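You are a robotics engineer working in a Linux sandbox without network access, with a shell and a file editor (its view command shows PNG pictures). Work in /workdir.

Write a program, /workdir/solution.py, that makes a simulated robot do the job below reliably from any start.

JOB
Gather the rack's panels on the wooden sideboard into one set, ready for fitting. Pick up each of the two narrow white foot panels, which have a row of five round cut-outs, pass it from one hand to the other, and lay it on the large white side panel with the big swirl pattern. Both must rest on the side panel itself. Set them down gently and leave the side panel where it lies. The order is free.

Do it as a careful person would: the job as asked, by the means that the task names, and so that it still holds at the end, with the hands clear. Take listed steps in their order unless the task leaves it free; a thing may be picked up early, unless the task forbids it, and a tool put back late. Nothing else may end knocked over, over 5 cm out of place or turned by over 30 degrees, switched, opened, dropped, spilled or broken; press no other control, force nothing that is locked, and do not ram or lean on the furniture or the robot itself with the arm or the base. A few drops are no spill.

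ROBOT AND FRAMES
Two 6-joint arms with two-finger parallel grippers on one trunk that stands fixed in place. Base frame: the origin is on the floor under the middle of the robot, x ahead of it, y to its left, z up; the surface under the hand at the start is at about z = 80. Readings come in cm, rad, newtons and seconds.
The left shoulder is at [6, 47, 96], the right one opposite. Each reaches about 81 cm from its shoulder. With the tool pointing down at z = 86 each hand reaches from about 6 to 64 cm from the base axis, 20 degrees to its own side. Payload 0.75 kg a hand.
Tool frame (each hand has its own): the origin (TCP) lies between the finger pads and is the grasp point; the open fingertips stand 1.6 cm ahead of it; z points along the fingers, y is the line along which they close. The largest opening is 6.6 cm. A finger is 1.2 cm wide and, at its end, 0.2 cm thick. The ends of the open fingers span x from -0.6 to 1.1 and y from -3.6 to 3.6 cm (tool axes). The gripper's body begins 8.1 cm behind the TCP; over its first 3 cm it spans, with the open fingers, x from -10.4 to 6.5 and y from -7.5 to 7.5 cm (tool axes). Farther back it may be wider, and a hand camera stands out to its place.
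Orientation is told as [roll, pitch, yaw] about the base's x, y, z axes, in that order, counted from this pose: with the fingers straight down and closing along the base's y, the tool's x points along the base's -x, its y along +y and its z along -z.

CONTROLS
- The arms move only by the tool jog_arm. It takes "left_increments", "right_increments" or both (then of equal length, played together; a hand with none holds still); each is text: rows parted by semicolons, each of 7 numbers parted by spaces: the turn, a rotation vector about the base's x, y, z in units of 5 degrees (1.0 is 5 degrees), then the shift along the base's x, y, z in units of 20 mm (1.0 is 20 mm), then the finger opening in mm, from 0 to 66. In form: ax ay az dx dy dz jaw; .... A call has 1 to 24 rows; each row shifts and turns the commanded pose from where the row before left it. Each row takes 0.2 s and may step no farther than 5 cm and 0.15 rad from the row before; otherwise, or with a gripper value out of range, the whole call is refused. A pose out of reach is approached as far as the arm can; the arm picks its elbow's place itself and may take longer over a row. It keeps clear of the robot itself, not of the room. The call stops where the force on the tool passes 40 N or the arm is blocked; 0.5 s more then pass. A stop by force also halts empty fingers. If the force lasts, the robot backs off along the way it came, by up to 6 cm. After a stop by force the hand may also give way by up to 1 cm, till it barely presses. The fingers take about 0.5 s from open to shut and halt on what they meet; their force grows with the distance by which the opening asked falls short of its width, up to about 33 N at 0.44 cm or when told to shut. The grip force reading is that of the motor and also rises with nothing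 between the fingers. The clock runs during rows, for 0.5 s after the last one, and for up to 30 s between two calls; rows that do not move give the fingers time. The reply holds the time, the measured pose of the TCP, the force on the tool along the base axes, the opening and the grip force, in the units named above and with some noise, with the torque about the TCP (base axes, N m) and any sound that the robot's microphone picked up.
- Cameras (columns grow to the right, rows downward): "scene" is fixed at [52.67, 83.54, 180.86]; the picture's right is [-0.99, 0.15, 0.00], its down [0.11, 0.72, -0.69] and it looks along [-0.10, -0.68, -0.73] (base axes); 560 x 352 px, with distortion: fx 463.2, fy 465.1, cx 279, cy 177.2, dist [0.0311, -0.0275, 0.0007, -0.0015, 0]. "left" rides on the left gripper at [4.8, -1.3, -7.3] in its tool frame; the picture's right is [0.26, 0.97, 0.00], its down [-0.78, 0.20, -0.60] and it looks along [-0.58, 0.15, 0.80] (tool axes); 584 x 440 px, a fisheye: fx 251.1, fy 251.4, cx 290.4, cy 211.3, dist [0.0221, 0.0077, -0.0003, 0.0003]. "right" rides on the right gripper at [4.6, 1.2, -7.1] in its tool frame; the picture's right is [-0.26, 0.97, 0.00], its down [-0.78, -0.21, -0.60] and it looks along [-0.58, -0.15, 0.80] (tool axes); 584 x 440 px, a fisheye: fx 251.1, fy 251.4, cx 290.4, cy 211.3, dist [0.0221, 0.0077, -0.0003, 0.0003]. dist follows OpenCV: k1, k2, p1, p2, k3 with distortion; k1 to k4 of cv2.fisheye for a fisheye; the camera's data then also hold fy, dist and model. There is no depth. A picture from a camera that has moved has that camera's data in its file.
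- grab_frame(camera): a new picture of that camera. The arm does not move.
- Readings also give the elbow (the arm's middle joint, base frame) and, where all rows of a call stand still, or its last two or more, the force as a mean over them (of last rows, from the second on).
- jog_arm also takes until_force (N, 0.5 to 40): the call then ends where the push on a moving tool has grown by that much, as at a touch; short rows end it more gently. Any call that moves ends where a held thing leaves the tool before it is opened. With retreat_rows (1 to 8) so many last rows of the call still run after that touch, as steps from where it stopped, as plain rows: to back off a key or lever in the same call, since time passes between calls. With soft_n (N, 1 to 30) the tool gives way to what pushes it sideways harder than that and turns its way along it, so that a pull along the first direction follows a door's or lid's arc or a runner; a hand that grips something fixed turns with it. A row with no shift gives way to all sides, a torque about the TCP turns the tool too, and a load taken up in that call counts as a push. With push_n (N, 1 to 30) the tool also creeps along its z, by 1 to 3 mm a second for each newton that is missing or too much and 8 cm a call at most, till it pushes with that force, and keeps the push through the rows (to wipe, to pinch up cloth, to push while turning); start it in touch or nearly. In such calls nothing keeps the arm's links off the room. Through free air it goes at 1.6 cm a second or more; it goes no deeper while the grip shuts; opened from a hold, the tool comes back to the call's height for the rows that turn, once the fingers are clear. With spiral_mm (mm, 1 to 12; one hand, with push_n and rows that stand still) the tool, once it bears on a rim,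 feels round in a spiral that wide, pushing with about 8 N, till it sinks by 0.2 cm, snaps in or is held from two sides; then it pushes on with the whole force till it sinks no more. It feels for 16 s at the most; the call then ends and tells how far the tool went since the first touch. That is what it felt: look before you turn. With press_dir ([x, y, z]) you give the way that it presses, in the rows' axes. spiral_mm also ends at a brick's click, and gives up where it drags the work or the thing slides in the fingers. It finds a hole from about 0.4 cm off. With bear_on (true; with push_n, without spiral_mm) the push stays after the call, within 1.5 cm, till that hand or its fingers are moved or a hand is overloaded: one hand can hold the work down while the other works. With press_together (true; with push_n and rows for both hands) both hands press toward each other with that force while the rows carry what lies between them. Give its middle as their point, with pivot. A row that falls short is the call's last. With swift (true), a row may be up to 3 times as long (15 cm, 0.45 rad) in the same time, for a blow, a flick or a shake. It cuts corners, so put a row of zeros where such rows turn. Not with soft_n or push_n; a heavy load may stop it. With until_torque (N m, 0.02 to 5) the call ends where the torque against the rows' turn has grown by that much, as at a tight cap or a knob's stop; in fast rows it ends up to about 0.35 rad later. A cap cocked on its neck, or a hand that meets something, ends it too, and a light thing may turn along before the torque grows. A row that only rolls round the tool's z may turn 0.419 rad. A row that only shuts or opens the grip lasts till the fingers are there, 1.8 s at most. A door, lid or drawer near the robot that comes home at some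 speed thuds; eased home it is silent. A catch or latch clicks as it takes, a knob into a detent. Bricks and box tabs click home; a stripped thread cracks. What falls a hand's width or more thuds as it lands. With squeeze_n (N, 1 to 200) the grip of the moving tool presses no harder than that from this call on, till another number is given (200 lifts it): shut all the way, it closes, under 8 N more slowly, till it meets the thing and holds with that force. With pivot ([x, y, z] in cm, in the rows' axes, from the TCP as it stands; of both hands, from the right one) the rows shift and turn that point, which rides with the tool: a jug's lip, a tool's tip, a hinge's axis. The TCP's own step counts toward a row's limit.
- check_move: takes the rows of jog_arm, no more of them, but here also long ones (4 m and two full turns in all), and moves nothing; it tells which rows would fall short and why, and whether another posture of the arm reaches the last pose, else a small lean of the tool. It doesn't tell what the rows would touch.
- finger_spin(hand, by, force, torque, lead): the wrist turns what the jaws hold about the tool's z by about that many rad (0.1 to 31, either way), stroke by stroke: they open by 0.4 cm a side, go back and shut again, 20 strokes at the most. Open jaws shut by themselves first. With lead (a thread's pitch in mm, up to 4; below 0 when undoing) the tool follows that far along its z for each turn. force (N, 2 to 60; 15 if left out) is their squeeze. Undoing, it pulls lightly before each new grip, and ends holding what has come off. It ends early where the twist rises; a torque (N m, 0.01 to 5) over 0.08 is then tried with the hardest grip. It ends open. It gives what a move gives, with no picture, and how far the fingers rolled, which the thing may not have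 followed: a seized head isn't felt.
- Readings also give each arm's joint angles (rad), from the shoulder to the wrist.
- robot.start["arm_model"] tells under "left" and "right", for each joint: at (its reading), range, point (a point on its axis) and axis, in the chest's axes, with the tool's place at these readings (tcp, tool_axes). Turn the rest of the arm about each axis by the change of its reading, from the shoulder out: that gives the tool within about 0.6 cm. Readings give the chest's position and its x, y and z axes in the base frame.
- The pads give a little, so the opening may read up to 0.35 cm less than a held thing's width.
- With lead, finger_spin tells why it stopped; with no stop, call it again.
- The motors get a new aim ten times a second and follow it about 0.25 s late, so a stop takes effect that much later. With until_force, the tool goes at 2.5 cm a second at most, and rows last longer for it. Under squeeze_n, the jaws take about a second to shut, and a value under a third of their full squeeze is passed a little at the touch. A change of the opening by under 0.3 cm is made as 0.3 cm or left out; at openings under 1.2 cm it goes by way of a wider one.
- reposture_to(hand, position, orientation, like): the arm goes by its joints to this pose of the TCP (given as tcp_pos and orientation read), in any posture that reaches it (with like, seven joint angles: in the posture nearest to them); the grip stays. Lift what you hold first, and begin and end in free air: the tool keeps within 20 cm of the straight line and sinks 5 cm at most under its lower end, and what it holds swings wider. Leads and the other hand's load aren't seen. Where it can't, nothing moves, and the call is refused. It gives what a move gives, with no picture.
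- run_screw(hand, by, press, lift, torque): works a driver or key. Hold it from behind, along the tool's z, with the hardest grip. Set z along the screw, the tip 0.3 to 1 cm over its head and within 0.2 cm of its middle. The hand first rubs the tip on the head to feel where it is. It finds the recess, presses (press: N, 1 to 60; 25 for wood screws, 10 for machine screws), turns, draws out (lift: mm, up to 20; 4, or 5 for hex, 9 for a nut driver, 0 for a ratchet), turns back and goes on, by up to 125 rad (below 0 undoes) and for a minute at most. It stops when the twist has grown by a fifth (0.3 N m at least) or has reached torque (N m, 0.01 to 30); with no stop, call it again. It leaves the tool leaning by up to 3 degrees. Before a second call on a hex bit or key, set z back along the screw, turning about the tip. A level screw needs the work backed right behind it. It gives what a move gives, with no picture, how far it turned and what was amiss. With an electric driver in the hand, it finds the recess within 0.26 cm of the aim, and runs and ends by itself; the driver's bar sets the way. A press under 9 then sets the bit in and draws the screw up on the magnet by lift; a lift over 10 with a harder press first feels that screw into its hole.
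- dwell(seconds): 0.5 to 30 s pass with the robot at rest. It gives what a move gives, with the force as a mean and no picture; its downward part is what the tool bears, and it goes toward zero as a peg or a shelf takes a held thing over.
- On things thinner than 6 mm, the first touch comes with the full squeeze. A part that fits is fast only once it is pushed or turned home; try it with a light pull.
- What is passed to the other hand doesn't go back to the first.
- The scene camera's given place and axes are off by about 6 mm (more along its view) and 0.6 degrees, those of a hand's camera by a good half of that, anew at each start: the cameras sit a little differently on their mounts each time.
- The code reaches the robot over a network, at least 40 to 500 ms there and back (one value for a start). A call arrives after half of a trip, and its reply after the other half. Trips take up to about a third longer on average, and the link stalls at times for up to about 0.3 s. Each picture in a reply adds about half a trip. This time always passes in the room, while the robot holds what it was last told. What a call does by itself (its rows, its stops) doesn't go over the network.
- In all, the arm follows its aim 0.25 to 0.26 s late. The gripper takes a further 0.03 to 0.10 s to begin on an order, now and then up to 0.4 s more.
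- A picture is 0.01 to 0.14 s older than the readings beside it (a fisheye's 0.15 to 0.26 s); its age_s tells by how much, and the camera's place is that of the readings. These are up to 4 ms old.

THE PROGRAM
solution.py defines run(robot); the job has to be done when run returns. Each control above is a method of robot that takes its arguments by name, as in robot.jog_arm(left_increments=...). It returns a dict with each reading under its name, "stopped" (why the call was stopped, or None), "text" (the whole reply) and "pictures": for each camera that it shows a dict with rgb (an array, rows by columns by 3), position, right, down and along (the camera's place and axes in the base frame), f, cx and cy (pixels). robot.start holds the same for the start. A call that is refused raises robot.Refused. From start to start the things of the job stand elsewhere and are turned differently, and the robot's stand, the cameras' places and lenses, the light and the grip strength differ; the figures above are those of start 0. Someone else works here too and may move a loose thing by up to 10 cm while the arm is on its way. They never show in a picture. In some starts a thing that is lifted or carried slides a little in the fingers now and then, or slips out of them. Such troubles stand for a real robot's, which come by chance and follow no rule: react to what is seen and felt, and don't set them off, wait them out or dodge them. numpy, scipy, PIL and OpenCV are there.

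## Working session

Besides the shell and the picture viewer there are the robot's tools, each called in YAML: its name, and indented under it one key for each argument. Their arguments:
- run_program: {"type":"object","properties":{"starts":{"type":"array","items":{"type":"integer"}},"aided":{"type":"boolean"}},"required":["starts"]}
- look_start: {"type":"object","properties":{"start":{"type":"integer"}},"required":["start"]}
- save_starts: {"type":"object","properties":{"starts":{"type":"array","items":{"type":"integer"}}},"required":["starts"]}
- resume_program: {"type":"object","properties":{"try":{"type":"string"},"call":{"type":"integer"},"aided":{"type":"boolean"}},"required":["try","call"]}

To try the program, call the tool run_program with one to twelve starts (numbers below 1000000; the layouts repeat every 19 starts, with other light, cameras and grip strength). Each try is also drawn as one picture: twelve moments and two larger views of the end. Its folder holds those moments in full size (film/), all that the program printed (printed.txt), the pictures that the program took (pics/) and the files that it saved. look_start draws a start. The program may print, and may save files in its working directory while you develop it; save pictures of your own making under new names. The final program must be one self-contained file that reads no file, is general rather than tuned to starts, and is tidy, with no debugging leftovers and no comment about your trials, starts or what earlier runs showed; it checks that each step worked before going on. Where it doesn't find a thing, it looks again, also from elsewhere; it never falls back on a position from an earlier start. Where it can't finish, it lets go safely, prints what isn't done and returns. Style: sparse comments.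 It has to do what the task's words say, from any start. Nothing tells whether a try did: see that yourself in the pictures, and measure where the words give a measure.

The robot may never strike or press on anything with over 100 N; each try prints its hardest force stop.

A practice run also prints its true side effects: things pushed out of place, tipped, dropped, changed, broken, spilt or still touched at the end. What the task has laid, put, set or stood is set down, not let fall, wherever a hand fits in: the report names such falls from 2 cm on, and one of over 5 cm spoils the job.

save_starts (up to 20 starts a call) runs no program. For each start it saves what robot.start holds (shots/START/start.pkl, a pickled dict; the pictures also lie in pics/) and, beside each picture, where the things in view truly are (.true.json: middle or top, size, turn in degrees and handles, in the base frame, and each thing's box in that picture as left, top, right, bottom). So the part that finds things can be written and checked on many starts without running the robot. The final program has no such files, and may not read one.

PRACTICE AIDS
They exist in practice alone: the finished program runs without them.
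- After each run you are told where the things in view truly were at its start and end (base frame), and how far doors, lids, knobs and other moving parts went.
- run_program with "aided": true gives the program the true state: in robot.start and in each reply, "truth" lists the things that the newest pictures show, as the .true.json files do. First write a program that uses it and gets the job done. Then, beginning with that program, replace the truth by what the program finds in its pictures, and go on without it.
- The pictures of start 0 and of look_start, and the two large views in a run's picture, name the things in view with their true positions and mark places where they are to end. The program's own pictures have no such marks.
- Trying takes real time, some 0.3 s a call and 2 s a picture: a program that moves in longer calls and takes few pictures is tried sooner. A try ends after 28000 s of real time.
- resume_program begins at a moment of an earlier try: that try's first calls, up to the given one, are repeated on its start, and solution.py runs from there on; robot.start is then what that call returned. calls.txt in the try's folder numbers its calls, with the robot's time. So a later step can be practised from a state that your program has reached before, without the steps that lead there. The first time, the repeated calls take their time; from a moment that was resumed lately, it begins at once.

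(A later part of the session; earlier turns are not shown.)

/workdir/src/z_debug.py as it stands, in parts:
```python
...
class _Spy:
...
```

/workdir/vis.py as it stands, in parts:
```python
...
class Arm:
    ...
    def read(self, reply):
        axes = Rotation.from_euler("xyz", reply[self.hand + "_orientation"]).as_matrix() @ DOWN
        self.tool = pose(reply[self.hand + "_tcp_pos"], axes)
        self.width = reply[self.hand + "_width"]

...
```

run_program:
  starts: [0]
  aided: true

```text
start 0: the program crashed; ended at 93 s after 58 calls; force stops 1, the hardest at 40 N; side effects: none; picture: runs/005_start0/film.png
truly, at the start (base frame, cm): white foot panel middle [48.0, 30.5, 81.4], turned 90.0 degrees; white side panel middle [48.0, 5.0, 81.5], turned -180.0 degrees; white foot panel middle [53.8, -35.5, 81.5], turned 141.0 degrees; blue liner cloth middle [48.0, -28.8, 80.1], its own corners [[61.2, -53.7, 80.1], [60.8, -5.6, 80.1], [35.1, -4.6, 80.1], [35.5, -52.6, 80.1]], 100% lying open; top sideboard drawer middle [42.4, -15.0, 63.1], slid to 0.0 (shut 0.0, open 28.8); tape measure middle [60.0, 48.1, 83.3], turned -180.0 degrees
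truly, at the end (base frame, cm): white foot panel middle [47.9, -2.7, 83.7], turned -92.0 degrees; white side panel middle [47.9, 5.0, 81.5], turned -180.0 degrees; white foot panel middle [54.3, -35.6, 81.5], turned 140.0 degrees; blue liner cloth middle [48.0, -28.8, 80.1], its own corners [[61.2, -53.7, 80.1], [60.9, -5.7, 80.1], [35.1, -4.6, 80.1], [35.5, -52.6, 80.1]], 100% lying open; desk lamp plug middle [68.8, -54.0, 93.0], turned -90.0 degrees; desk lamp cord middle [66.0, -63.6, 81.7]; desk lamp middle [49.0, -71.0, 102.8], turned -120.0 degrees
truly, parts that move: top sideboard drawer slides from 0 (shut) to 288 (open) mm: 0 at the start, 0 to 0 on the way, 0 at the end; left sideboard door turns from 0 (shut) to 108 (open) degrees: 0 at the start, 0 to 0 on the way, 0 at the end; desk lamp switch slides from 0 (shut) to 2 (open) mm: -0 at the start, -0 to -0 on the way, -0 at the end
 [ 0.08 -0.12  1.44] [0.05 0.07 0.16]
  #56 t91.6 r rows4 -> [51.66, -44.56, 82.13] F[5.9, -0.4, 9.9] w3.01 g0 
      TEXT ["right joints allow a turn about the tool's z of: [4.363, -1.745]"]
      TRUTH [('foot', [47.9, -2.7, 83.6], -92.0, 0), ('side', [47.9, 5.0, 81.5], -180.0, 0), ('foot', [53.9, -35.5, 81.5], 141.0, 0)]
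  #57 pic right
      find FOOT 0.3s 309/0.84/484 [54.15 -35.10 80.02 | r-0.6 p1.1 y52.9] [44, -25, -25, -80, -81, -155]
      off_grip [ 0.05 -0.07  0.22] [-0.36 -0.19  0.2 ]
  #58 t93.2 r rows5 -> [51.76, -44.62, 82.39] F[-6.4, 0.0, -2.4] w2.70 g0 stopped in row 1 (right hand): the force on the tool passed its limit at 40 N (the readings are from after the stop); the commanded pose is now the measured one
      TEXT ["right joints allow a turn about the tool's z of: [4.363, -1.745]", 'stops so far: 1, the hardest at 40 N', 'stopped in row 1 (right hand): the force on the tool passed its limit at 40 N (the readings are from after the stop); the commanded pose is now the measured one']
Traceback (most recent call last):
  File "solution.py", line 778, in run
    _run(_Spy(robot))
    ~~~~^^^^^^^^^^^^^
  File "solution.py", line 699, in run
    Job(robot).do()
    ~~~~~~~~~~~~~^^
  File "solution.py", line 695, in do
    self.transfer(giver, taker)
    ~~~~~~~~~~~~~^^^^^^^^^^^^^^
  File "solution.py", line 682, in transfer
    self.pick(giver)
    ~~~~~~~~~^^^^^^^
  File "solution.py", line 613, in pick
    self.take(arm, facing(foot, outward + [norm(outward), 0, 0]), -0.1)
    ~~~~~~~~~^^^^^^^^^^^^^^^^^^^^^^^^^^^^^^^^^^^^^^^^^^^^^^^^^^^^^^^^^^
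  File "solution.py", line 762, in g
    r = f(self, *a, **k)
  File "solution.py", line 599, in take
    arm.set_jaw(0)
    ~~~~~~~~~~~^^^
  File "solution.py", line 489, in set_jaw
    self.move(self.aim, jaw=jaw, rest=4)
    ~~~~~~~~~^^^^^^^^^^^^^^^^^^^^^^^^^^^
  File "solution.py", line 478, in move
    self.follow([target], **how)
    ~~~~~~~~~~~^^^^^^^^^^^^^^^^^
  File "solution.py", line 474, in follow
    raise Trouble("the %s arm stopped: %s" % (self.hand, reply["stopped"]))
<run_path>.Trouble: the right arm stopped: stopped in row 1 (right hand): the force on the tool passed its limit at 40 N (the readings are from after the stop); the commanded pose is now the measured one
```

```bash
cd /workdir && grep -v "joints allow a turn about the tool's z of: \[[-0-9., ]*\]\"\]" runs/005_start0/printed.txt | cut -c1-230
```

```text
      find SIDE 0.2s 546/0.62/1303 [48.88 4.01 80.14 | r0.0 p0.0 y-0.5] [368, 352, -214]
== park right
  #1 t2.8 r rows8 -> [44.15, -32.33, 98.2] F[15.6, 6.5, 2.9] w6.59 g0 
      find FOOT 0.2s 578/0.75/1056 [48.66 29.25 80.14 | r-0.0 p-0.0 y0.5] [-105, -176, -186]
== park right
  #2 t4.1 r rows2 -> [44.15, -32.35, 98.2] F[13.8, 5.5, 1.7] w6.59 g0 
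== find_foot left
  #3 t7.5 l rows13 -> [43.78, 32.88, 98.76] F[-11.0, 4.8, -2.7] w6.59 g0 
      TRUTH [('foot', [48.0, 30.5, 81.4], 90.0, 0), ('side', [48.0, 5.0, 81.5], -180.0, 0), ('foot', [53.8, -35.5, 81.5], 141.0, 0)]
  #4 pic left
      find FOOT 0.9s 641/0.89/933 [48.64 29.86 80.20 | r-0.3 p-0.5 y-1.3] [640, 48, -142, -179, -201, -212]
== take left [48.64 29.86 80.20 | r-0.3 p-0.5 y-1.3] 
  #5 t10.4 l rows5 -> [39.31, 33.97, 90.36] F[12.7, -5.5, -2.7] w6.59 g0 
  #6 pic left
      find FOOT 0.3s 650/0.87/974 [48.51 29.55 80.37 | r-0.1 p-0.5 y-1.6] [650, 649, -65, -112, -120, -140]
      off_grip [-0.16  0.54  8.4 ] [0.89 0.87 0.43]
  #7 t12.7 l rows4 -> [39.77, 33.37, 86.82] F[0.6, 0.8, 6.1] w3.01 g0 
  #8 pic left
      find FOOT 0.3s 414/0.93/570 [48.43 29.45 80.41 | r-0.0 p-0.5 y-1.7] [414, 413, -27, -84, -95, -103]
      off_grip [0.42 0.04 4.83] [-0.49 -1.58  0.45]
  #9 t15.3 l rows6 -> [39.38, 33.27, 83.45] F[0.5, -1.1, 5.7] w3.01 g0 
  #10 pic left
      find FOOT 0.3s 347/0.85/534 [48.37 29.34 80.41 | r-0.0 p-0.4 y-1.8] [49, -28, -85, -171, -184, -195]
      off_grip [-0.    0.01  1.44] [-0.21 -0.09 -0.13]
  #11 t17.5 l rows4 -> [39.51, 33.26, 82.18] F[-5.3, 2.9, 13.9] w2.98 g0 
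      TRUTH [('foot', [48.1, 30.4, 81.4], 90.0, 0), ('side', [48.0, 5.0, 81.5], -180.0, 0), ('foot', [53.8, -35.5, 81.5], 141.0, 0)]
  #12 pic left
      find FOOT 0.3s 300/0.83/474 [48.53 29.21 80.40 | r-0.1 p-0.4 y-1.9] [20, -32, -40, -56, -92, -216]
      off_grip [-0.01  0.11  0.19] [ 0.37 -0.28  0.1 ]
  #13 t20.0 l rows5 -> [39.62, 33.15, 82.2] F[-5.4, 2.1, 11.8] w0.21 g33 
== check_grip left
      TRUTH [('foot', [48.3, 30.4, 81.4], 90.0, 0), ('side', [48.0, 5.0, 81.5], -180.0, 0), ('foot', [53.8, -35.5, 81.5], 141.0, 0)]
  #14 pic left
      find FOOT 0.2s 240/0.95/319 [48.67 29.23 80.39 | r0.1 p-0.4 y-1.8] [240, 50, -22, -22, -22, -63]
      off_grip [-0.03 -0.02  0.19] [ 0.09 -0.55 -0.38]
== hand_over left right
== carry left [44.88 0.00 90.50 | r0.0 p0.0 y-90.0]
  #15 t26.1 l rows24 -> [45.4, 17.48, 92.17] F[-12.7, 8.1, -1.6] w0.21 g34 
  #16 t28.2 l rows7 -> [48.28, 9.4, 92.15] F[-16.5, 13.1, -2.9] w0.21 g33 
== check_grip left
      TRUTH [('foot', [45.4, 1.0, 91.7], 1.0, 2), ('side', [48.0, 5.0, 81.5], -180.0, 0), ('foot', [53.8, -35.5, 81.5], 141.0, 0)]
  #17 pic left
      find FOOT 0.1s 133/0.65/299 [44.65 0.20 90.51 | r0.7 p-1.5 y-90.5] [-3, -24, -60]
      off_grip [-0.04 -0.    0.18] [-0.5   1.06  0.3 ]
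== take right [44.65 0.20 90.51 | r-0.7 p1.5 y89.5] 
  #18 t31.8 r rows11 -> [48.16, -8.79, 101.55] F[-25.5, -19.2, -10.4] w6.59 g0 
      TRUTH [('foot', [45.4, 0.9, 91.7], 1.0, 2), ('side', [48.0, 5.0, 81.5], -180.0, 0), ('foot', [53.8, -35.5, 81.5], 141.0, 0)]
  #19 pic right
      find FOOT 0.2s 331/0.52/1023 [45.03 0.94 89.83 | r-0.5 p3.3 y91.6] [330, 329, -95, -197]
      off_grip [-1.36  0.75  9.42] [ 1.86 -1.31 -2.26]
  #20 t33.9 r rows4 -> [48.84, -7.75, 96.43] F[5.4, 2.6, 7.1] w3.01 g0 
  #21 pic right
      find FOOT 0.2s 208/0.58/542 [44.82 1.11 89.83 | r-0.8 p3.6 y91.9] [33, -68, -80, -184, -204, -213]
      off_grip [-0.22 -0.13  4.26] [-0.25 -1.24 -0.12]
  #22 t36.3 r rows5 -> [48.68, -7.68, 93.5] F[-1.7, -2.1, 2.9] w3.01 g0 
  #23 pic right
      find FOOT 0.2s 191/0.57/511 [44.76 1.10 89.87 | r-0.8 p3.5 y92.1] [18, -69, -90, -128]
      off_grip [-0.03  0.01  1.27] [0.1  0.36 0.05]
  #24 t38.2 r rows3 -> [48.75, -7.65, 92.47] F[5.7, 4.3, 6.7] w3.01 g0 
  #25 pic right
      find FOOT 0.2s 153/0.52/479 [44.70 1.12 89.92 | r-0.3 p3.4 y91.9] [-3, -79, -92, -119]
      off_grip [ 0.06 -0.09  0.34] [-0.46  0.62  0.13]
  #26 t40.7 r rows5 -> [48.68, -7.59, 92.06] F[7.8, 4.8, 6.2] w0.21 g33 
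== check_grip right
      TRUTH [('foot', [45.4, 0.9, 91.4], 1.0, 1), ('side', [48.0, 5.0, 81.5], -180.0, 0), ('foot', [53.8, -35.5, 81.5], 141.0, 0)]
  #27 pic right
      find FOOT 0.2s 120/0.56/333 [44.70 1.16 89.60 | r-0.5 p2.9 y92.2] [38, -19, -30, -37]
      off_grip [ 0.06 -0.02  0.27] [-0.12  0.88 -0.2 ]
== let_go left
  #28 t43.6 l rows5 -> [48.35, 9.3, 91.92] F[7.4, -4.7, 2.5] w3.01 g0 
  #29 t44.9 l rows3 -> [48.09, 9.44, 92.83] F[-6.0, 4.2, -5.9] w3.01 g0 
  #30 t46.0 l rows2 -> [48.21, 9.41, 97.83] F[-11.5, 7.9, -5.4] w3.01 g0 
== lay right left
  #31 t48.3 l rows8 -> [44.2, 8.18, 100.71] F[17.0, -17.5, 3.7] w6.59 g0 
== carry right [48.81 -3.59 90.50 | r0.0 p0.0 y-0.5]
  #32 t53.8 r rows24 -> [41.0, -9.81, 91.02] F[7.0, 7.3, -5.1] w0.21 g33 
  #33 t56.6 r rows10 -> [39.57, -7.65, 92.69] F[-4.1, -7.0, 0.1] w0.21 g33 
== check_grip right
      TRUTH [('foot', [48.0, -4.7, 92.0], -92.0, 1), ('side', [48.0, 5.0, 81.5], -180.0, 0), ('foot', [53.8, -35.5, 81.5], 141.0, 0)]
  #34 pic right
      find FOOT 0.2s 94/0.49/329 [48.62 -4.07 90.65 | r-0.1 p0.2 y-0.4] [-10, -35, -47, -59, -70, -93]
      off_grip [0.05 0.02 0.32] [ 0.06  0.73 -0.26]
== watch left [48.62 -4.07 90.65 | r-0.1 p0.2 y-0.4]
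  #35 pic left
      find FOOT 0.4s 411/0.67/872 [48.17 -4.89 90.97 | r1.3 p-0.5 y-3.1] [410, 166, -64, -64, -111, -136]
      find SIDE 0.4s 719/0.81/1178 [48.61 4.40 80.21 | r-0.4 p-0.3 y-1.8] [715, 519, 519, 498, 0]
      REL [-0.10 -9.38 10.69 | r1.7 p-0.2 y-1.3]
  #36 t60.0 r rows5 -> [39.63, -6.31, 88.2] F[-9.1, -15.8, 0.3] w0.21 g34 
== watch left [48.34 -3.15 86.47 | r-0.4 p-0.3 y-1.8]
      TRUTH [('foot', [48.0, -3.2, 87.4], -91.0, 1), ('side', [48.0, 5.0, 81.5], -180.0, 0), ('foot', [53.8, -35.5, 81.5], 141.0, 0)]
  #37 pic left
      find FOOT 0.4s 495/0.69/1007 [48.25 -3.41 86.30 | r-0.7 p-0.1 y-2.1] [494, 492, -102, -168, -170, -199]
      find SIDE 0.4s 590/0.86/891 [48.62 4.38 80.16 | r-0.6 p-0.5 y-1.7] [590, 523, 522, 499, 245]
      REL [-0.08 -7.86 6.06 | r-0.1 p0.4 y-0.4]
  #38 t62.9 r rows5 -> [39.86, -5.79, 86.3] F[2.0, 4.9, 5.5] w0.21 g33 
== watch left [48.36 -3.18 83.94 | r-0.6 p-0.5 y-1.7]
      TRUTH [('foot', [48.2, -2.6, 85.6], -91.0, 0), ('side', [48.0, 5.0, 81.5], -180.0, 0), ('foot', [53.8, -35.5, 81.5], 141.0, 0)]
  #39 pic left
      find FOOT 0.4s 476/0.69/969 [48.55 -2.81 84.49 | r0.2 p-0.6 y-1.5] [475, 474, -92, -93, -135, -184]
      find SIDE 0.4s 528/0.85/814 [48.64 4.36 80.21 | r-0.5 p-0.4 y-1.8] [526, 479, 478, 438, 161]
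      REL [0.16 -7.21 4.22 | r0.8 p-0.3 y0.3]
  #40 t66.3 r rows8 -> [39.76, -6.18, 84.35] F[2.3, 3.3, 7.8] w0.21 g33 
== watch left [48.39 -3.22 82.08 | r-0.5 p-0.4 y-1.8]
      TRUTH [('foot', [48.1, -3.0, 83.6], -91.0, 0), ('side', [48.0, 5.0, 81.5], -180.0, 0), ('foot', [53.8, -35.5, 81.5], 141.0, 0)]
  #41 pic left
      find FOOT 0.4s 564/0.80/943 [48.46 -3.22 82.53 | r-0.2 p-1.0 y-1.7] [563, 562, -72, -90, -90, -159]
      find SIDE 0.3s 506/0.84/788 [48.64 4.38 80.16 | r-0.6 p-0.5 y-1.7] [498, 454, 454, 177, -97]
      REL [0.07 -7.62 2.29 | r0.4 p-0.4 y0.0]
== let_go right
  #42 t70.2 r rows5 -> [39.78, -6.19, 84.32] F[0.3, 2.6, 1.2] w3.01 g0 
  #43 t72.0 r rows5 -> [39.38, -6.84, 84.78] F[-1.5, -1.8, -9.0] w3.01 g0 
  #44 t73.1 r rows2 -> [39.0, -7.6, 88.88] F[-1.1, -0.8, -8.6] w3.01 g0 
== watch left [48.46 -3.22 82.53 | r-0.2 p-1.0 y-1.7]
      TRUTH [('foot', [47.9, -2.7, 83.7], -92.0, 0), ('side', [47.9, 5.0, 81.5], -180.0, 0), ('foot', [53.8, -35.5, 81.5], 141.0, 0)]
  #45 pic left
      find FOOT 0.4s 598/0.82/965 [48.34 -2.92 82.58 | r-0.1 p-1.0 y-2.9] [598, 598, 91, -6, -118, -130]
      find SIDE 0.3s 495/0.85/766 [48.57 4.35 80.25 | r-0.8 p-0.2 y-1.7] [495, 439, 438, 343, -110]
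      REL [-0.01 -7.30 2.23 | r0.7 p-0.8 y-1.1]
== park right
  #46 t76.8 r rows9 -> [44.19, -32.47, 98.06] F[11.5, 4.9, -2.0] w6.59 g0 
      find FOOT 0.2s 267/0.46/1014 [55.42 -37.04 80.26 | r-0.0 p0.0 y51.5] [-42, -181, -189]
== park left
  #47 t79.9 l rows11 -> [43.82, 39.4, 98.09] F[13.1, -4.7, 1.1] w6.59 g0 
== find_foot right
  #48 t81.4 r rows4 -> [49.97, -39.28, 98.83] F[-17.0, -1.7, -5.8] w6.59 g0 
  #49 pic right
      find FOOT 0.8s 740/0.92/1035 [54.46 -36.24 79.87 | r-1.8 p1.7 y52.5] [740, 641, -73, -122, -136, -222]
== take right [54.46 -36.24 79.87 | r-1.8 p1.7 y52.5] 
  #50 t84.9 r rows8 -> [51.59, -45.38, 91.5] F[-6.7, 0.9, 2.8] w6.59 g0 
  #51 pic right
      find FOOT 0.3s 669/0.86/1010 [54.10 -35.52 79.84 | r-0.9 p1.3 y52.7] [669, 669, -81, -110, -112, -133]
      off_grip [-0.55 -0.45  9.69] [0.31 0.32 0.15]
  #52 t87.0 r rows4 -> [51.61, -45.04, 85.95] F[3.3, -1.3, 7.6] w3.01 g0 
  #53 pic right
      find FOOT 0.3s 383/0.92/530 [54.08 -35.29 79.93 | r-0.9 p1.3 y52.8] [383, 383, 26, -5, -76, -95]
      off_grip [-0.28 -0.33  4.06] [-0.01  0.05 -0.6 ]
  #54 t89.4 r rows5 -> [51.65, -44.59, 83.36] F[3.4, -0.9, 6.5] w3.01 g0 
  #55 pic right
      find FOOT 0.2s 340/0.87/509 [54.06 -35.20 80.01 | r-0.7 p1.1 y52.9] [26, 22, -72, -74, -76, -124]
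      off_grip [ 0.08 -0.12  1.44] [0.05 0.07 0.16]
  #56 t91.6 r rows4 -> [51.66, -44.56, 82.13] F[5.9, -0.4, 9.9] w3.01 g0 
      TRUTH [('foot', [47.9, -2.7, 83.6], -92.0, 0), ('side', [47.9, 5.0, 81.5], -180.0, 0), ('foot', [53.9, -35.5, 81.5], 141.0, 0)]
  #57 pic right
      find FOOT 0.3s 309/0.84/484 [54.15 -35.10 80.02 | r-0.6 p1.1 y52.9] [44, -25, -25, -80, -81, -155]
      off_grip [ 0.05 -0.07  0.22] [-0.36 -0.19  0.2 ]
  #58 t93.2 r rows5 -> [51.76, -44.62, 82.39] F[-6.4, 0.0, -2.4] w2.70 g0 stopped in row 1 (right hand): the force on the tool passed its limit at 40 N (the readings are from after the stop); the commanded pose is now the measured
      TEXT ["right joints allow a turn about the tool's z of: [4.363, -1.745]", 'stops so far: 1, the hardest at 40 N', 'stopped in row 1 (right hand): the force on the tool passed its limit at 40 N (the readings are from after th
Traceback (most recent call last):
  File "solution.py", line 778, in run
    _run(_Spy(robot))
    ~~~~^^^^^^^^^^^^^
  File "solution.py", line 699, in run
    Job(robot).do()
    ~~~~~~~~~~~~~^^
  File "solution.py", line 695, in do
    self.transfer(giver, taker)
    ~~~~~~~~~~~~~^^^^^^^^^^^^^^
  File "solution.py", line 682, in transfer
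    self.pick(giver)
    ~~~~~~~~~^^^^^^^
  File "solution.py", line 613, in pick
    self.take(arm, facing(foot, outward + [norm(outward), 0, 0]), -0.1)
    ~~~~~~~~~^^^^^^^^^^^^^^^^^^^^^^^^^^^^^^^^^^^^^^^^^^^^^^^^^^^^^^^^^^
  File "solution.py", line 762, in g
    r = f(self, *a, **k)
  File "solution.py", line 599, in take
    arm.set_jaw(0)
    ~~~~~~~~~~~^^^
  File "solution.py", line 489, in set_jaw
    self.move(self.aim, jaw=jaw, rest=4)
    ~~~~~~~~~^^^^^^^^^^^^^^^^^^^^^^^^^^^
  File "solution.py", line 478, in move
    self.follow([target], **how)
    ~~~~~~~~~~~^^^^^^^^^^^^^^^^^
  File "solution.py", line 474, in follow
    raise Trouble("the %s arm stopped: %s" % (self.hand, reply["stopped"]))
<run_path>.Trouble: the right arm stopped: stopped in row 1 (right hand): the force on the tool passed its limit at 40 N (the readings are from after the stop); the commanded pose is now the measured one
```

View /workdir/runs/005_start0/film.png

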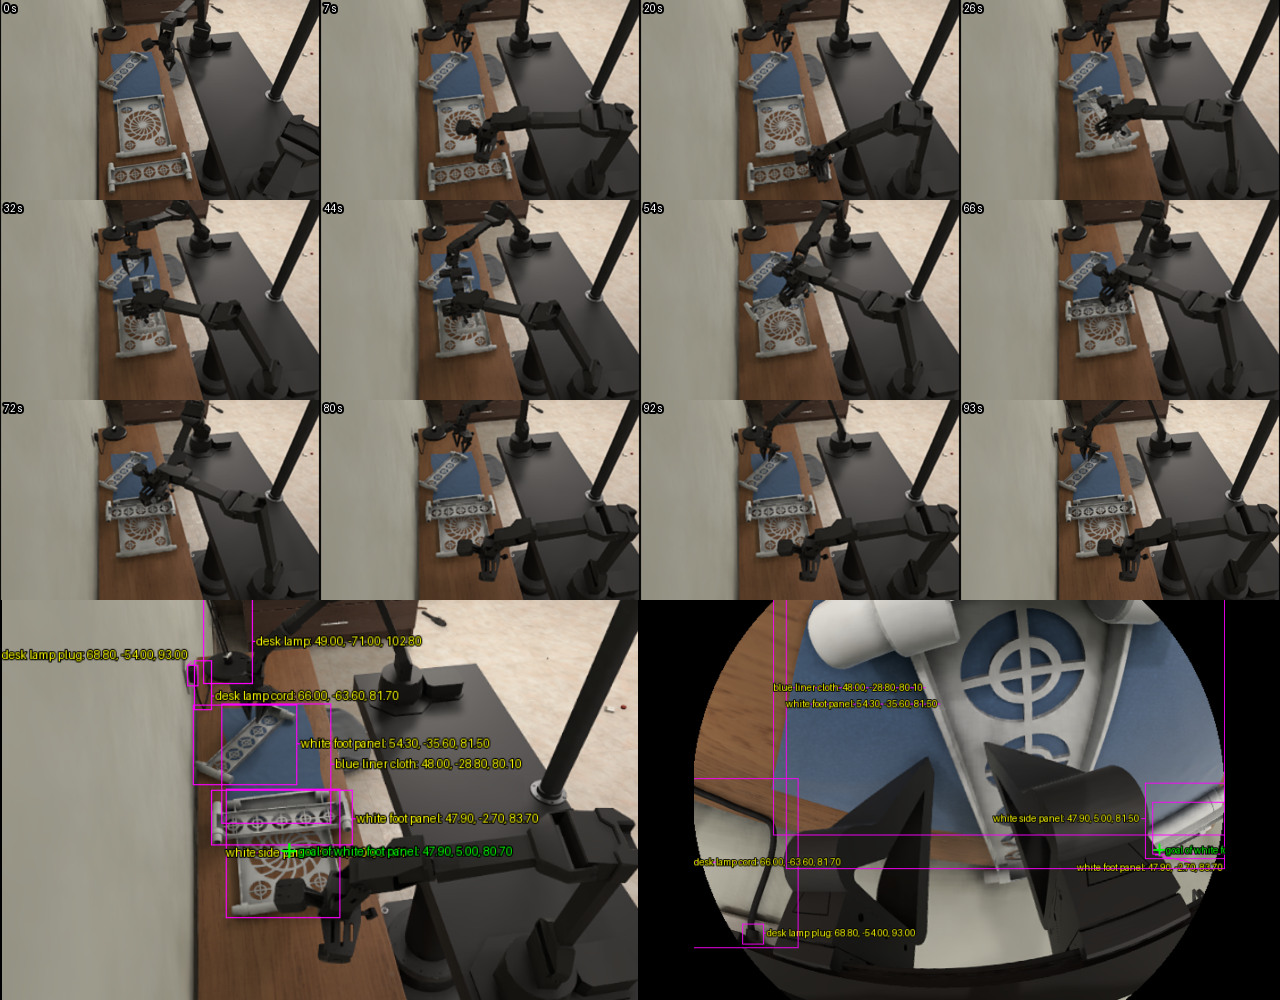

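```bash
cd /workdir && ls runs/005_start0/pics | tr '\n' ' ' && cat runs/005_start0/calls.txt | tail -8 && python3 - <<'EOF'
import cv2,numpy as np,glob
f=sorted(glob.glob('runs/005_start0/pics/*.png'))
sel=[x for x in f if any(k in x for k in ('012_','027_','035_','041_','045_','057_'))]
ims=[cv2.imread(x) for x in sel]
for im,x in zip(ims,sel): cv2.putText(im,x[-13:-4],(5,25),0,0.7,(0,0,255),2)
cv2.imwrite('tmp/a.png',np.vstack([np.hstack(ims[:3]),np.hstack(ims[3:])]))
EOF
```

```text
000_left.json 000_left.png 000_right.json 000_right.png 000_scene.json 000_scene.png 005_left.json 005_left.png 007_left.json 007_left.png 010_left.json 010_left.png 012_left.json 012_left.png 014_left.json 014_left.png 017_left.json 017_left.png 021_left.json 021_left.png 024_right.json 024_right.png 026_right.json 026_right.png 028_right.json 028_right.png 031_right.json 031_right.png 033_right.json 033_right.png 042_right.json 042_right.png 043_left.json 043_left.png 046_left.json 046_left.png 048_left.json 048_left.png 051_left.json 051_left.png 056_left.json 056_left.png 061_right.json 061_right.png 064_right.json 064_right.png 066_right.json 066_right.png 068_right.json 068_right.png 071_right.json 071_right.png 51 85.1 s grab_frame
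52 87.0 s jog_arm
53 87.3 s grab_frame
54 89.4 s jog_arm
55 89.7 s grab_frame
56 91.6 s jog_arm
57 91.8 s grab_frame
58 93.2 s jog_armTraceback (most recent call last):
  File "<stdin>", line 6, in <module>
    return _nx.concatenate(arrs, 1, dtype=dtype, casting=casting)
           ~~~~~~~~~~~~~~~^^^^^^^^^^^^^^^^^^^^^^^^^^^^^^^^^^^^^^^
ValueError: need at least one array to concatenate
```

View /workdir/tmp/a.png

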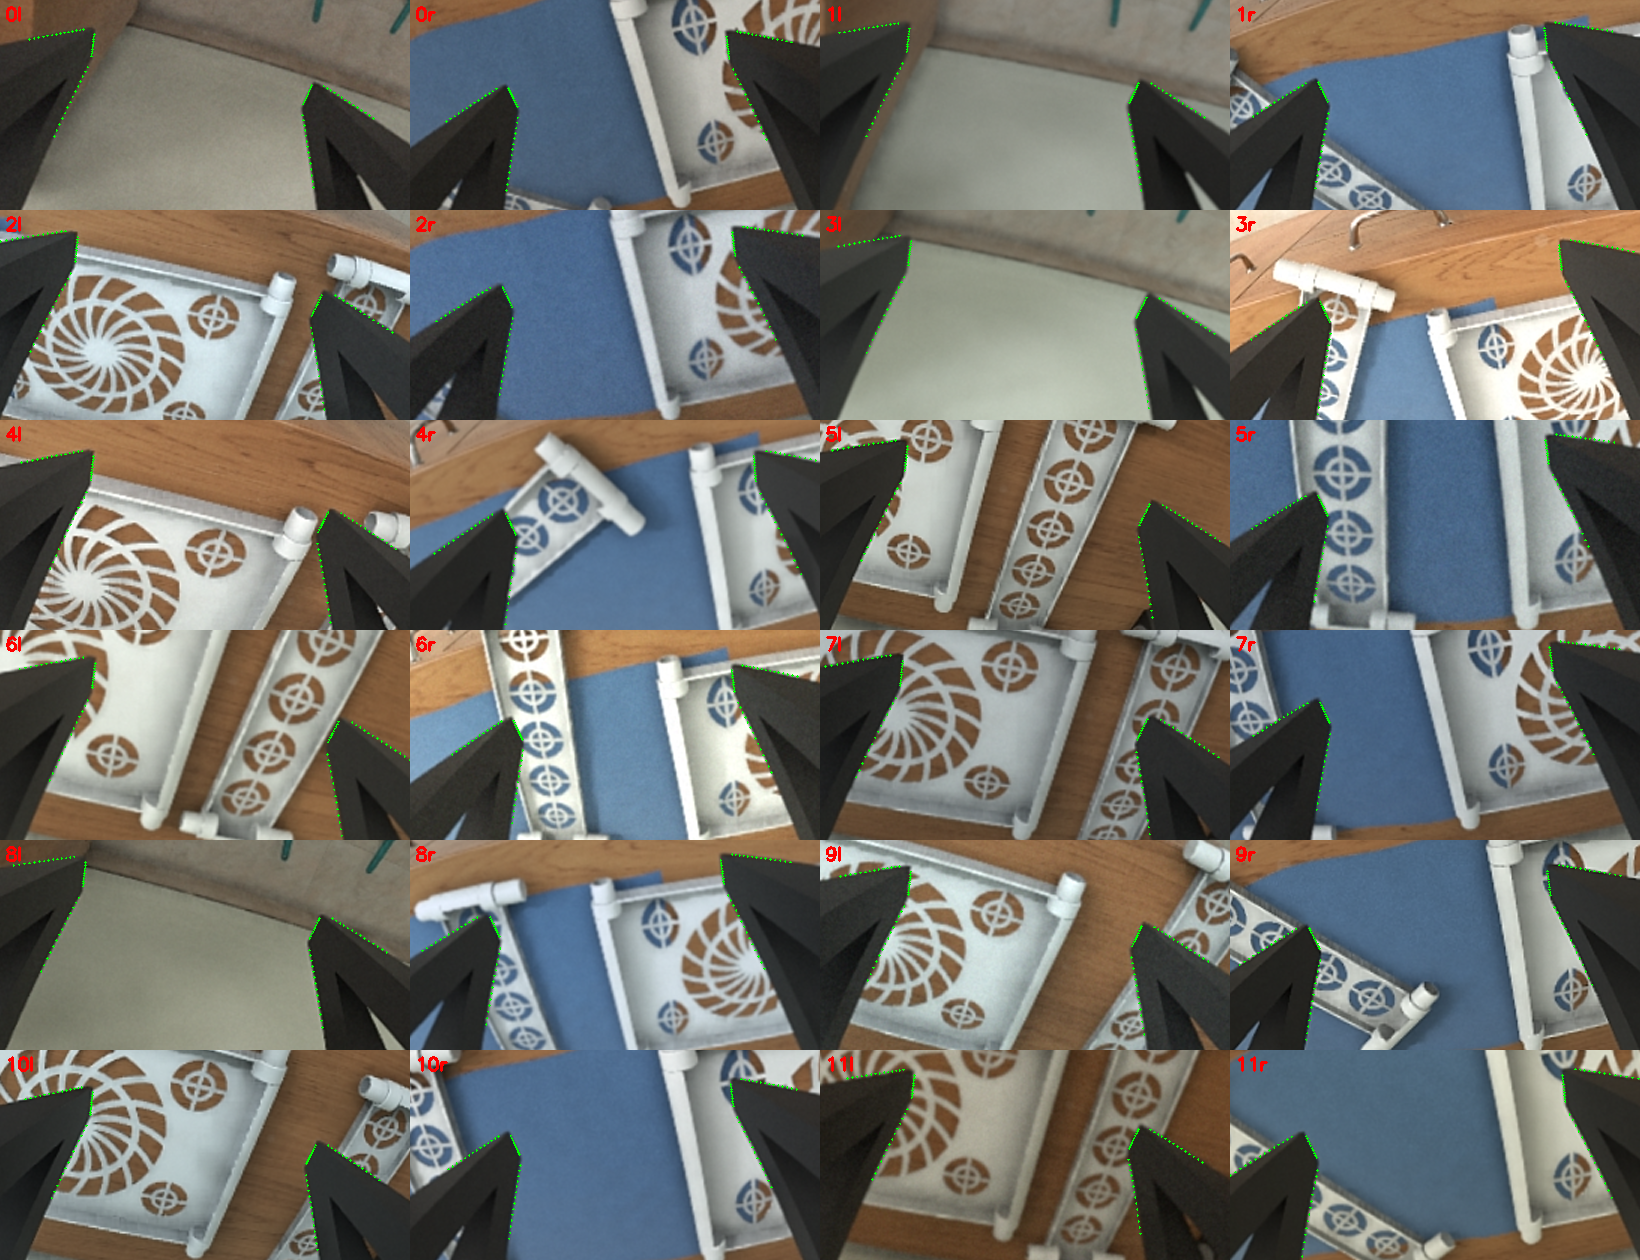

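```bash
cd /workdir && cat > mont.py <<'EOF'
"""mont.py RUN [indices of the program's pictures, 0-based, negatives allowed] -> tmp/a.png"""
import cv2,numpy as np,glob,sys,re,os
run=glob.glob('/workdir/runs/%s*'%sys.argv[1])[0]
f=[x for x in sorted(glob.glob(run+'/pics/*.png')) if '/000_' not in x]
calls=[int(m) for m in re.findall(r'#(\d+) pic',open(run+'/printed.txt').read())]
if len(calls)!=len(f): calls=[int(l.split()[0]) for l in open(run+'/calls.txt') if 'grab_frame' in l][-len(f):]
by=dict(zip(calls,f))
if __name__=='__main__':
    want=[int(a) for a in sys.argv[2:]] or calls
    ims=[]
    for c in want:
        im=np.zeros((440,584,3),np.uint8); a=cv2.imread(by[c]); im[:a.shape[0],:a.shape[1]]=a
        cv2.putText(im,'#%d %s'%(c,os.path.basename(by[c])[:-4]),(5,25),0,0.7,(0,0,255),2); ims.append(im)
    w=3 if len(ims)<=9 else 5
    w=min(w,len(ims))
    while len(ims)%w: ims.append(ims[0]*0)
    M=np.vstack([np.hstack(ims[k:k+w]) for k in range(0,len(ims),w)])
    if w==5: M=cv2.resize(M,None,fx=.6,fy=.6,interpolation=cv2.INTER_AREA)
    cv2.imwrite('/workdir/tmp/a.png',M)
EOF
python3 mont.py 005 12 27 35 41 45 57
```

```text
(no output)
```

View /workdir/tmp/a.png

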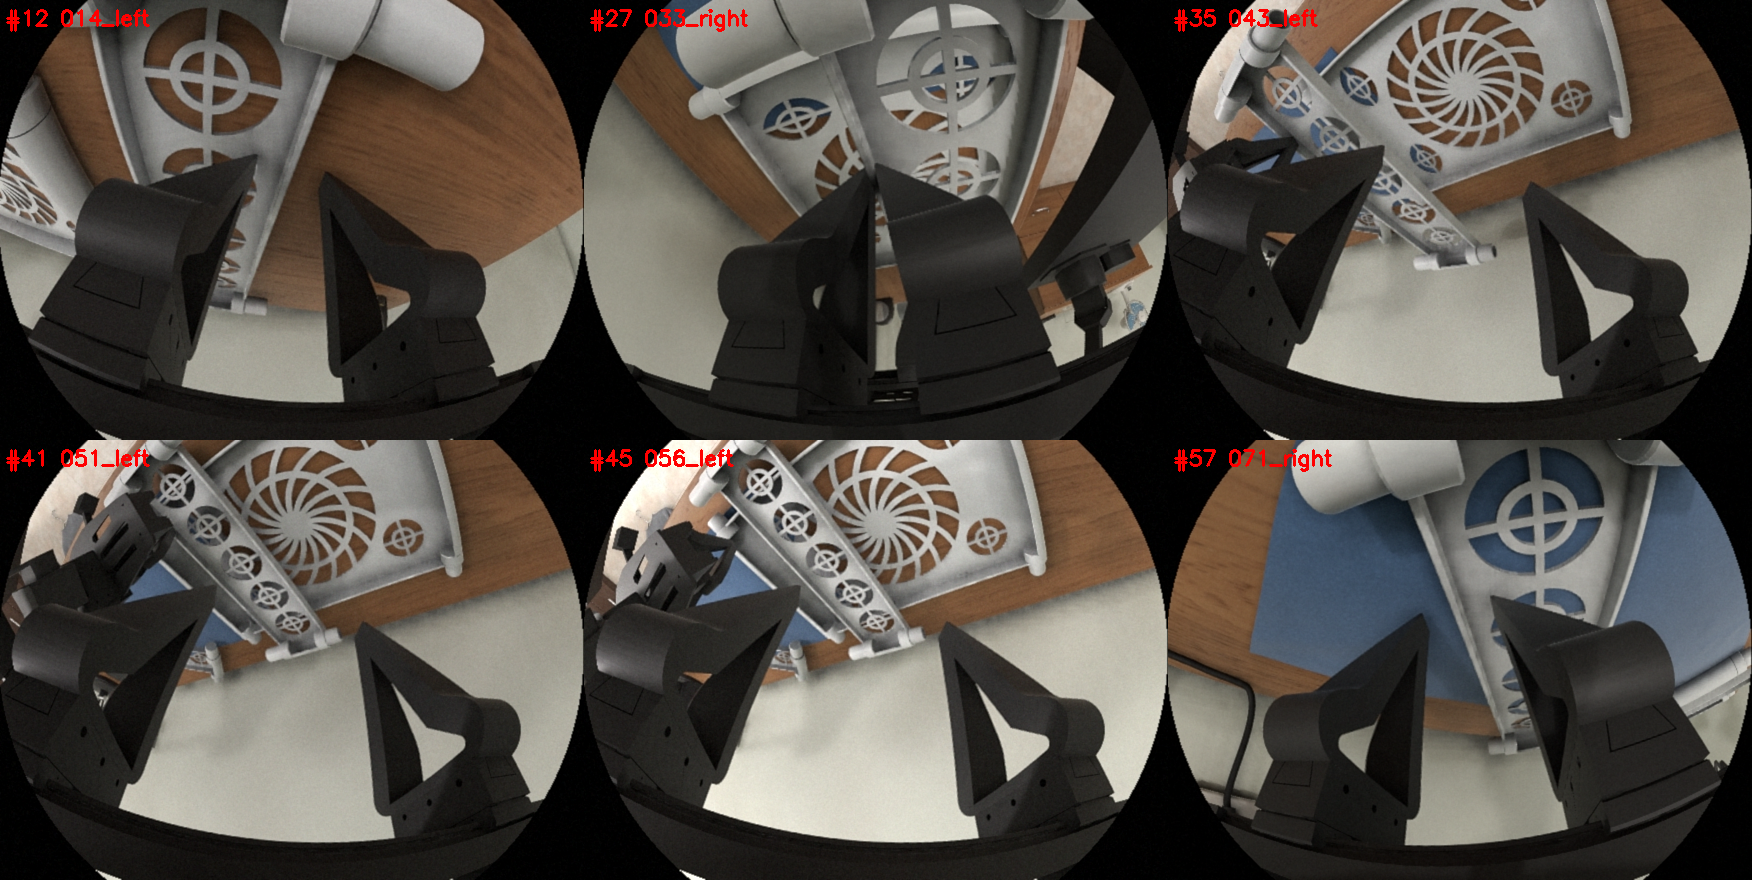

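```bash
cd /workdir && cat vis.py src/z_debug.py > solution.py && cat >> solution.py <<'EOF'

def run(robot):
    r=_Spy(robot)
    r.jog_arm(right_increments="0 0 0 0 0 0.4 30;0 0 0 0 0 0 30")
    r.grab_frame(camera="right")
    r.jog_arm(right_increments=";".join(["0 0 0 0 0 0 0"]*4))
    r.grab_frame(camera="right")
    r.jog_arm(right_increments=";".join(["0 0 0 0 0 0.6 0"]*5))
    r.grab_frame(camera="right")
EOF
```

```text
(no output)
```

resume_program:
  try: "005_start0"
  call: 56
  aided: true

```text
start 0: the program ran to its end; ended at 97 s after 6 calls; force stops 0; side effects: foot panel is still touched; picture: runs/006_start0/film.png
truly, at the start (base frame, cm): white foot panel middle [48.0, 30.5, 81.4], turned 90.0 degrees; white side panel middle [48.0, 5.0, 81.5], turned -180.0 degrees; white foot panel middle [53.8, -35.5, 81.5], turned 141.0 degrees; blue liner cloth middle [48.0, -28.8, 80.1], its own corners [[61.2, -53.7, 80.1], [60.8, -5.6, 80.1], [35.1, -4.6, 80.1], [35.5, -52.6, 80.1]], 100% lying open; top sideboard drawer middle [42.4, -15.0, 63.1], slid to 0.0 (shut 0.0, open 28.8); tape measure middle [60.0, 48.1, 83.3], turned -180.0 degrees
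truly, at the end (base frame, cm): white foot panel middle [47.9, -2.7, 83.7], turned -92.0 degrees; white side panel middle [47.9, 5.0, 81.5], turned -180.0 degrees; white foot panel middle [52.7, -35.4, 85.8], turned 142.0 degrees; blue liner cloth middle [48.0, -28.8, 80.1], its own corners [[61.1, -53.6, 80.1], [60.9, -5.6, 80.1], [35.1, -4.6, 80.1], [35.4, -52.5, 80.1]], 100% lying open; desk lamp plug middle [68.8, -54.0, 93.0], turned -90.0 degrees; tape measure middle [60.0, 48.1, 83.3], turned -180.0 degrees; desk lamp cord middle [66.0, -63.6, 81.7]; desk lamp middle [49.0, -71.0, 102.8], turned -120.0 degrees
truly, parts that move: top sideboard drawer slides from 0 (shut) to 288 (open) mm: 0 at the start, 0 to 0 on the way, 0 at the end; left sideboard door turns from 0 (shut) to 108 (open) degrees: 0 at the start, 0 to 0 on the way, 0 at the end
  #1 t92.7 r rows2 -> [51.51, -44.51, 82.12] F[17.1, -0.8, 2.9] w2.98 g0 
      TEXT ["right joints allow a turn about the tool's z of: [4.363, -1.745]"]
      TRUTH [('foot', [47.9, -2.7, 83.6], -92.0, 0), ('side', [47.9, 5.0, 81.5], -180.0, 0), ('foot', [53.8, -35.4, 81.5], 141.0, 0)]
  #2 pic right
  #3 t94.8 r rows4 -> [51.39, -44.5, 82.09] F[11.7, -0.3, 1.8] w0.21 g32 
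      TEXT ["right joints allow a turn about the tool's z of: [4.363, -1.745]"]
      TRUTH [('foot', [47.9, -2.7, 83.6], -92.0, 0), ('side', [47.9, 5.0, 81.5], -180.0, 0), ('foot', [53.7, -35.4, 81.5], 141.0, 0)]
  #4 pic right
  #5 t97.0 r rows5 -> [50.54, -44.49, 86.36] F[-1.8, -0.3, -9.7] w0.21 g32 
      TEXT ["right joints allow a turn about the tool's z of: [4.189, -1.745]"]
      TRUTH [('foot', [47.9, -2.7, 83.7], -92.0, 0), ('side', [47.9, 5.0, 81.5], -180.0, 0), ('foot', [52.7, -35.4, 85.8], 142.0, 2)]
  #6 pic right
```

```bash
cd /workdir && ls src runs && cat src/e_job.py | head -150
```

```text
runs:
002_start0
003_start0
004_start0
005_start0
006_start0

src:
a_geom.py
b_vision.py
c_fingers.py
d_arm.py
e_job.py
z_debug.py

# ---------------------------------------------------------------- the job

class Job:
    def __init__(self, robot):
        self.robot = robot
        self.arms = []
        self.arms += [Arm(robot, hand, self.arms) for hand in ("left", "right")]
        self.side = None
        self.laid = {}              # by the hand that laid it: pose of a foot panel on the side panel
        self.loose = None           # last known pose of the foot panel in work

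    # ------------------------------------------------------------ finding

    def scene(self):
        return View(self.robot.grab_frame(camera="scene")["pictures"]["scene"])

    def find_side(self, scene):
        board = flat(50, 0, TABLE_Z + FLOOR)
        side = scene.best(SIDE, board, (22, 45), heights=(0,))
        for y in (0, 15, -15):
            for arm in self.arms:
                if side is None:
                    arm.move(arm.viewpoint(board[:3, 3] + [0, y + 8 * arm.side, 0]))
                    side = arm.look().best(SIDE, board, (22, 45))
        if side is None:
            raise Trouble("the side panel is not to be seen")
        self.side = levelled(side, TABLE_Z + FLOOR)
        self.wall_x = side[0, 3] + WALL
        self.arms[1].lamp_y = side[1, 3] - LAMP_Y

    def is_laid(self, foot):
        for laid in self.laid.values():
            other = self.side @ laid
            if gap(foot, other) < 4 and abs(foot[:3, 0] @ other[:3, 1]) < 0.2:
                return True
        return False

    def guess_foot(self, arm, scene):
        """Where the scene camera sees a foot panel on this arm's side, else the middle of that side."""
        area = flat(*self.side[:3, 3] + [0, 33 * arm.side, 0])
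        foot = scene.best(FOOT, area, (20, 28), heights=(0,), accept=lambda T: not self.is_laid(T))
        return area if foot is None else foot

    def find_foot(self, arm):
        centre = np.r_[self.loose[:2, 3], TABLE_Z + FLOOR]
        for by in ((0, 0), (-6, -12), (-6, 12), (4, 0), (0, -24), (0, 24)):
            point = centre + [by[0], by[1] * arm.side, 0]
            arm.move(arm.viewpoint(point), jaw=WIDE)
            foot = arm.look().best(FOOT, flat(*point), (20, 24), heights=(-1.5, 1.5, 4),
                                   accept=lambda T: not self.is_laid(T))
            if foot is not None:
                return foot
        raise Trouble("the foot panel is not to be seen")

    def see_again(self, arm, foot):
        view = arm.look()
        for room, swing in (((4, 4), 0.2), ((14, 14), 1.0)):
            seen = view.best(FOOT, foot, room, swing, (-1.5, 0, 1.5), lambda T: not self.is_laid(T))
            if seen is not None:
                return facing(seen, foot[:3, 0])
        raise Trouble("the foot panel is no longer in view")

    # ------------------------------------------------------------ taking

    def take(self, arm, foot, depth):
        """Bring the fingers down astride the rim, looking again at each height, and pinch it."""
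        heights, stage = (9.0, 3.8, 1.5, depth), 0
        arm.move(arm.grip(foot, heights[0]), jaw=WIDE)
        for _ in range(14):
            seen = self.see_again(arm, foot)
            moved, foot = gap(seen, foot) > 2.5, seen
            self.loose = foot
            along, across, height = arm.off_grip(foot)
            if arm.stretch(arm.grip(foot, 0)) > REACH + 1:
                raise Trouble("the foot panel is out of reach")
            if moved or (stage > 1 and abs(across) > 1.1):
                stage = 0
                arm.rise(max(0.0, 6 - height))
                arm.move(arm.grip(foot, heights[0]), jaw=WIDE)
                continue
            if stage == 3 and height < 0.45:
                break
            if stage == 0 or (abs(along) < 1.0 and abs(across) < 0.6):
                stage = min(stage + 1, 3)
            arm.nudge(arm.grip(foot, heights[stage]), jaw=NARROW, speed=2.0 if stage < 2 else 0.7)
        else:
            raise Trouble("the fingers did not get to the rim")
        arm.set_jaw(0)
        arm.held = inv(arm.tool) @ foot
        self.check_grip(arm)

    def check_grip(self, arm):
        """Make sure that the panel is in the fingers, and see how it sits there."""
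        if not arm.holding:
            raise Trouble("the %s hand is empty" % arm.hand)
        self.loose = self.see_again(arm, arm.tool @ arm.held)
        arm.held = inv(arm.tool) @ self.loose

    def pick(self, arm):
        foot = self.find_foot(arm)
        outward = foot[:3, 3] - arm.shoulder
        self.take(arm, facing(foot, outward + [norm(outward), 0, 0]), -0.1)

    def carry(self, arm, goal):
        """Lift the panel and swing it to the goal, with its ends short of the wall."""
        start = arm.tool @ arm.held
        start = shifted(start, [0, 0, max(0.0, CARRY_Z - start[2, 3])])
        limit = max(self.wall_x - 3, farthest(start), farthest(goal))
        halfway = flat(*(start[:3, 3] + goal[:3, 3]) / 2, (yaw_of(start) + yaw_of(goal)) / 2)
        path = [blend(a, b, share) for a, b in ((start, halfway), (halfway, goal)) for share in np.linspace(0, 1, 5)]
        path = [shifted(T, [min(0, limit - farthest(T)), 0, 0]) for T in path[:4] + path[5:]]
        arm.follow([T @ inv(arm.held) for T in path], speed=2.0)
        self.check_grip(arm)

    def let_go(self, arm):
        arm.set_jaw(NARROW)
        arm.held = None
        arm.rise(2.5, speed=0.8, rest=0)
        arm.rise(6, rest=0)

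    def hand_over(self, giver, taker):
        meeting = flat(min(self.side[0, 3] - 4, 46), 0, CARRY_Z, -giver.side * np.pi / 2)
        self.carry(giver, meeting)
        self.take(taker, self.loose @ flat(0, 0, 0, np.pi), 0.15)

    # ------------------------------------------------------------ laying

    def watch(self, watcher, foot):
        """The poses of the side panel and of a foot panel above it, from one picture."""
        view = watcher.look()
        foot = view.best(FOOT, foot, (6, 6), 0.3, (-2, 0, 2), lambda T: not self.is_laid(T))
        if foot is None:
            raise Trouble("the foot panel does not show above the side panel")
        view.hide(foot)
        side = view.best(SIDE, self.side, (12, 12))
        if side is None:
            raise Trouble("the side panel does not show")
        side = facing(side, [1, 0, 0])
        return side, facing(foot, side[:3, 0])

    def lay(self, arm, watcher):
        place = flat(0, arm.side * SLOT, LAID_Z)
        watcher.move(watcher.viewpoint(apply(self.side, [0, 0.4 * arm.side * SLOT, 2]), 30.0), jaw=WIDE)
        self.carry(arm, shifted(facing(self.side, [1, 0, 0]) @ place, [0, 0, CARRY_Z - TABLE_Z - FLOOR - LAID_Z]))
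        heights, stage = (4.0, 1.5, -0.4), 0
        foot = self.loose
        for _ in range(10):
            side, foot = self.watch(watcher, foot)
            off = inv(place) @ inv(side) @ foot
```

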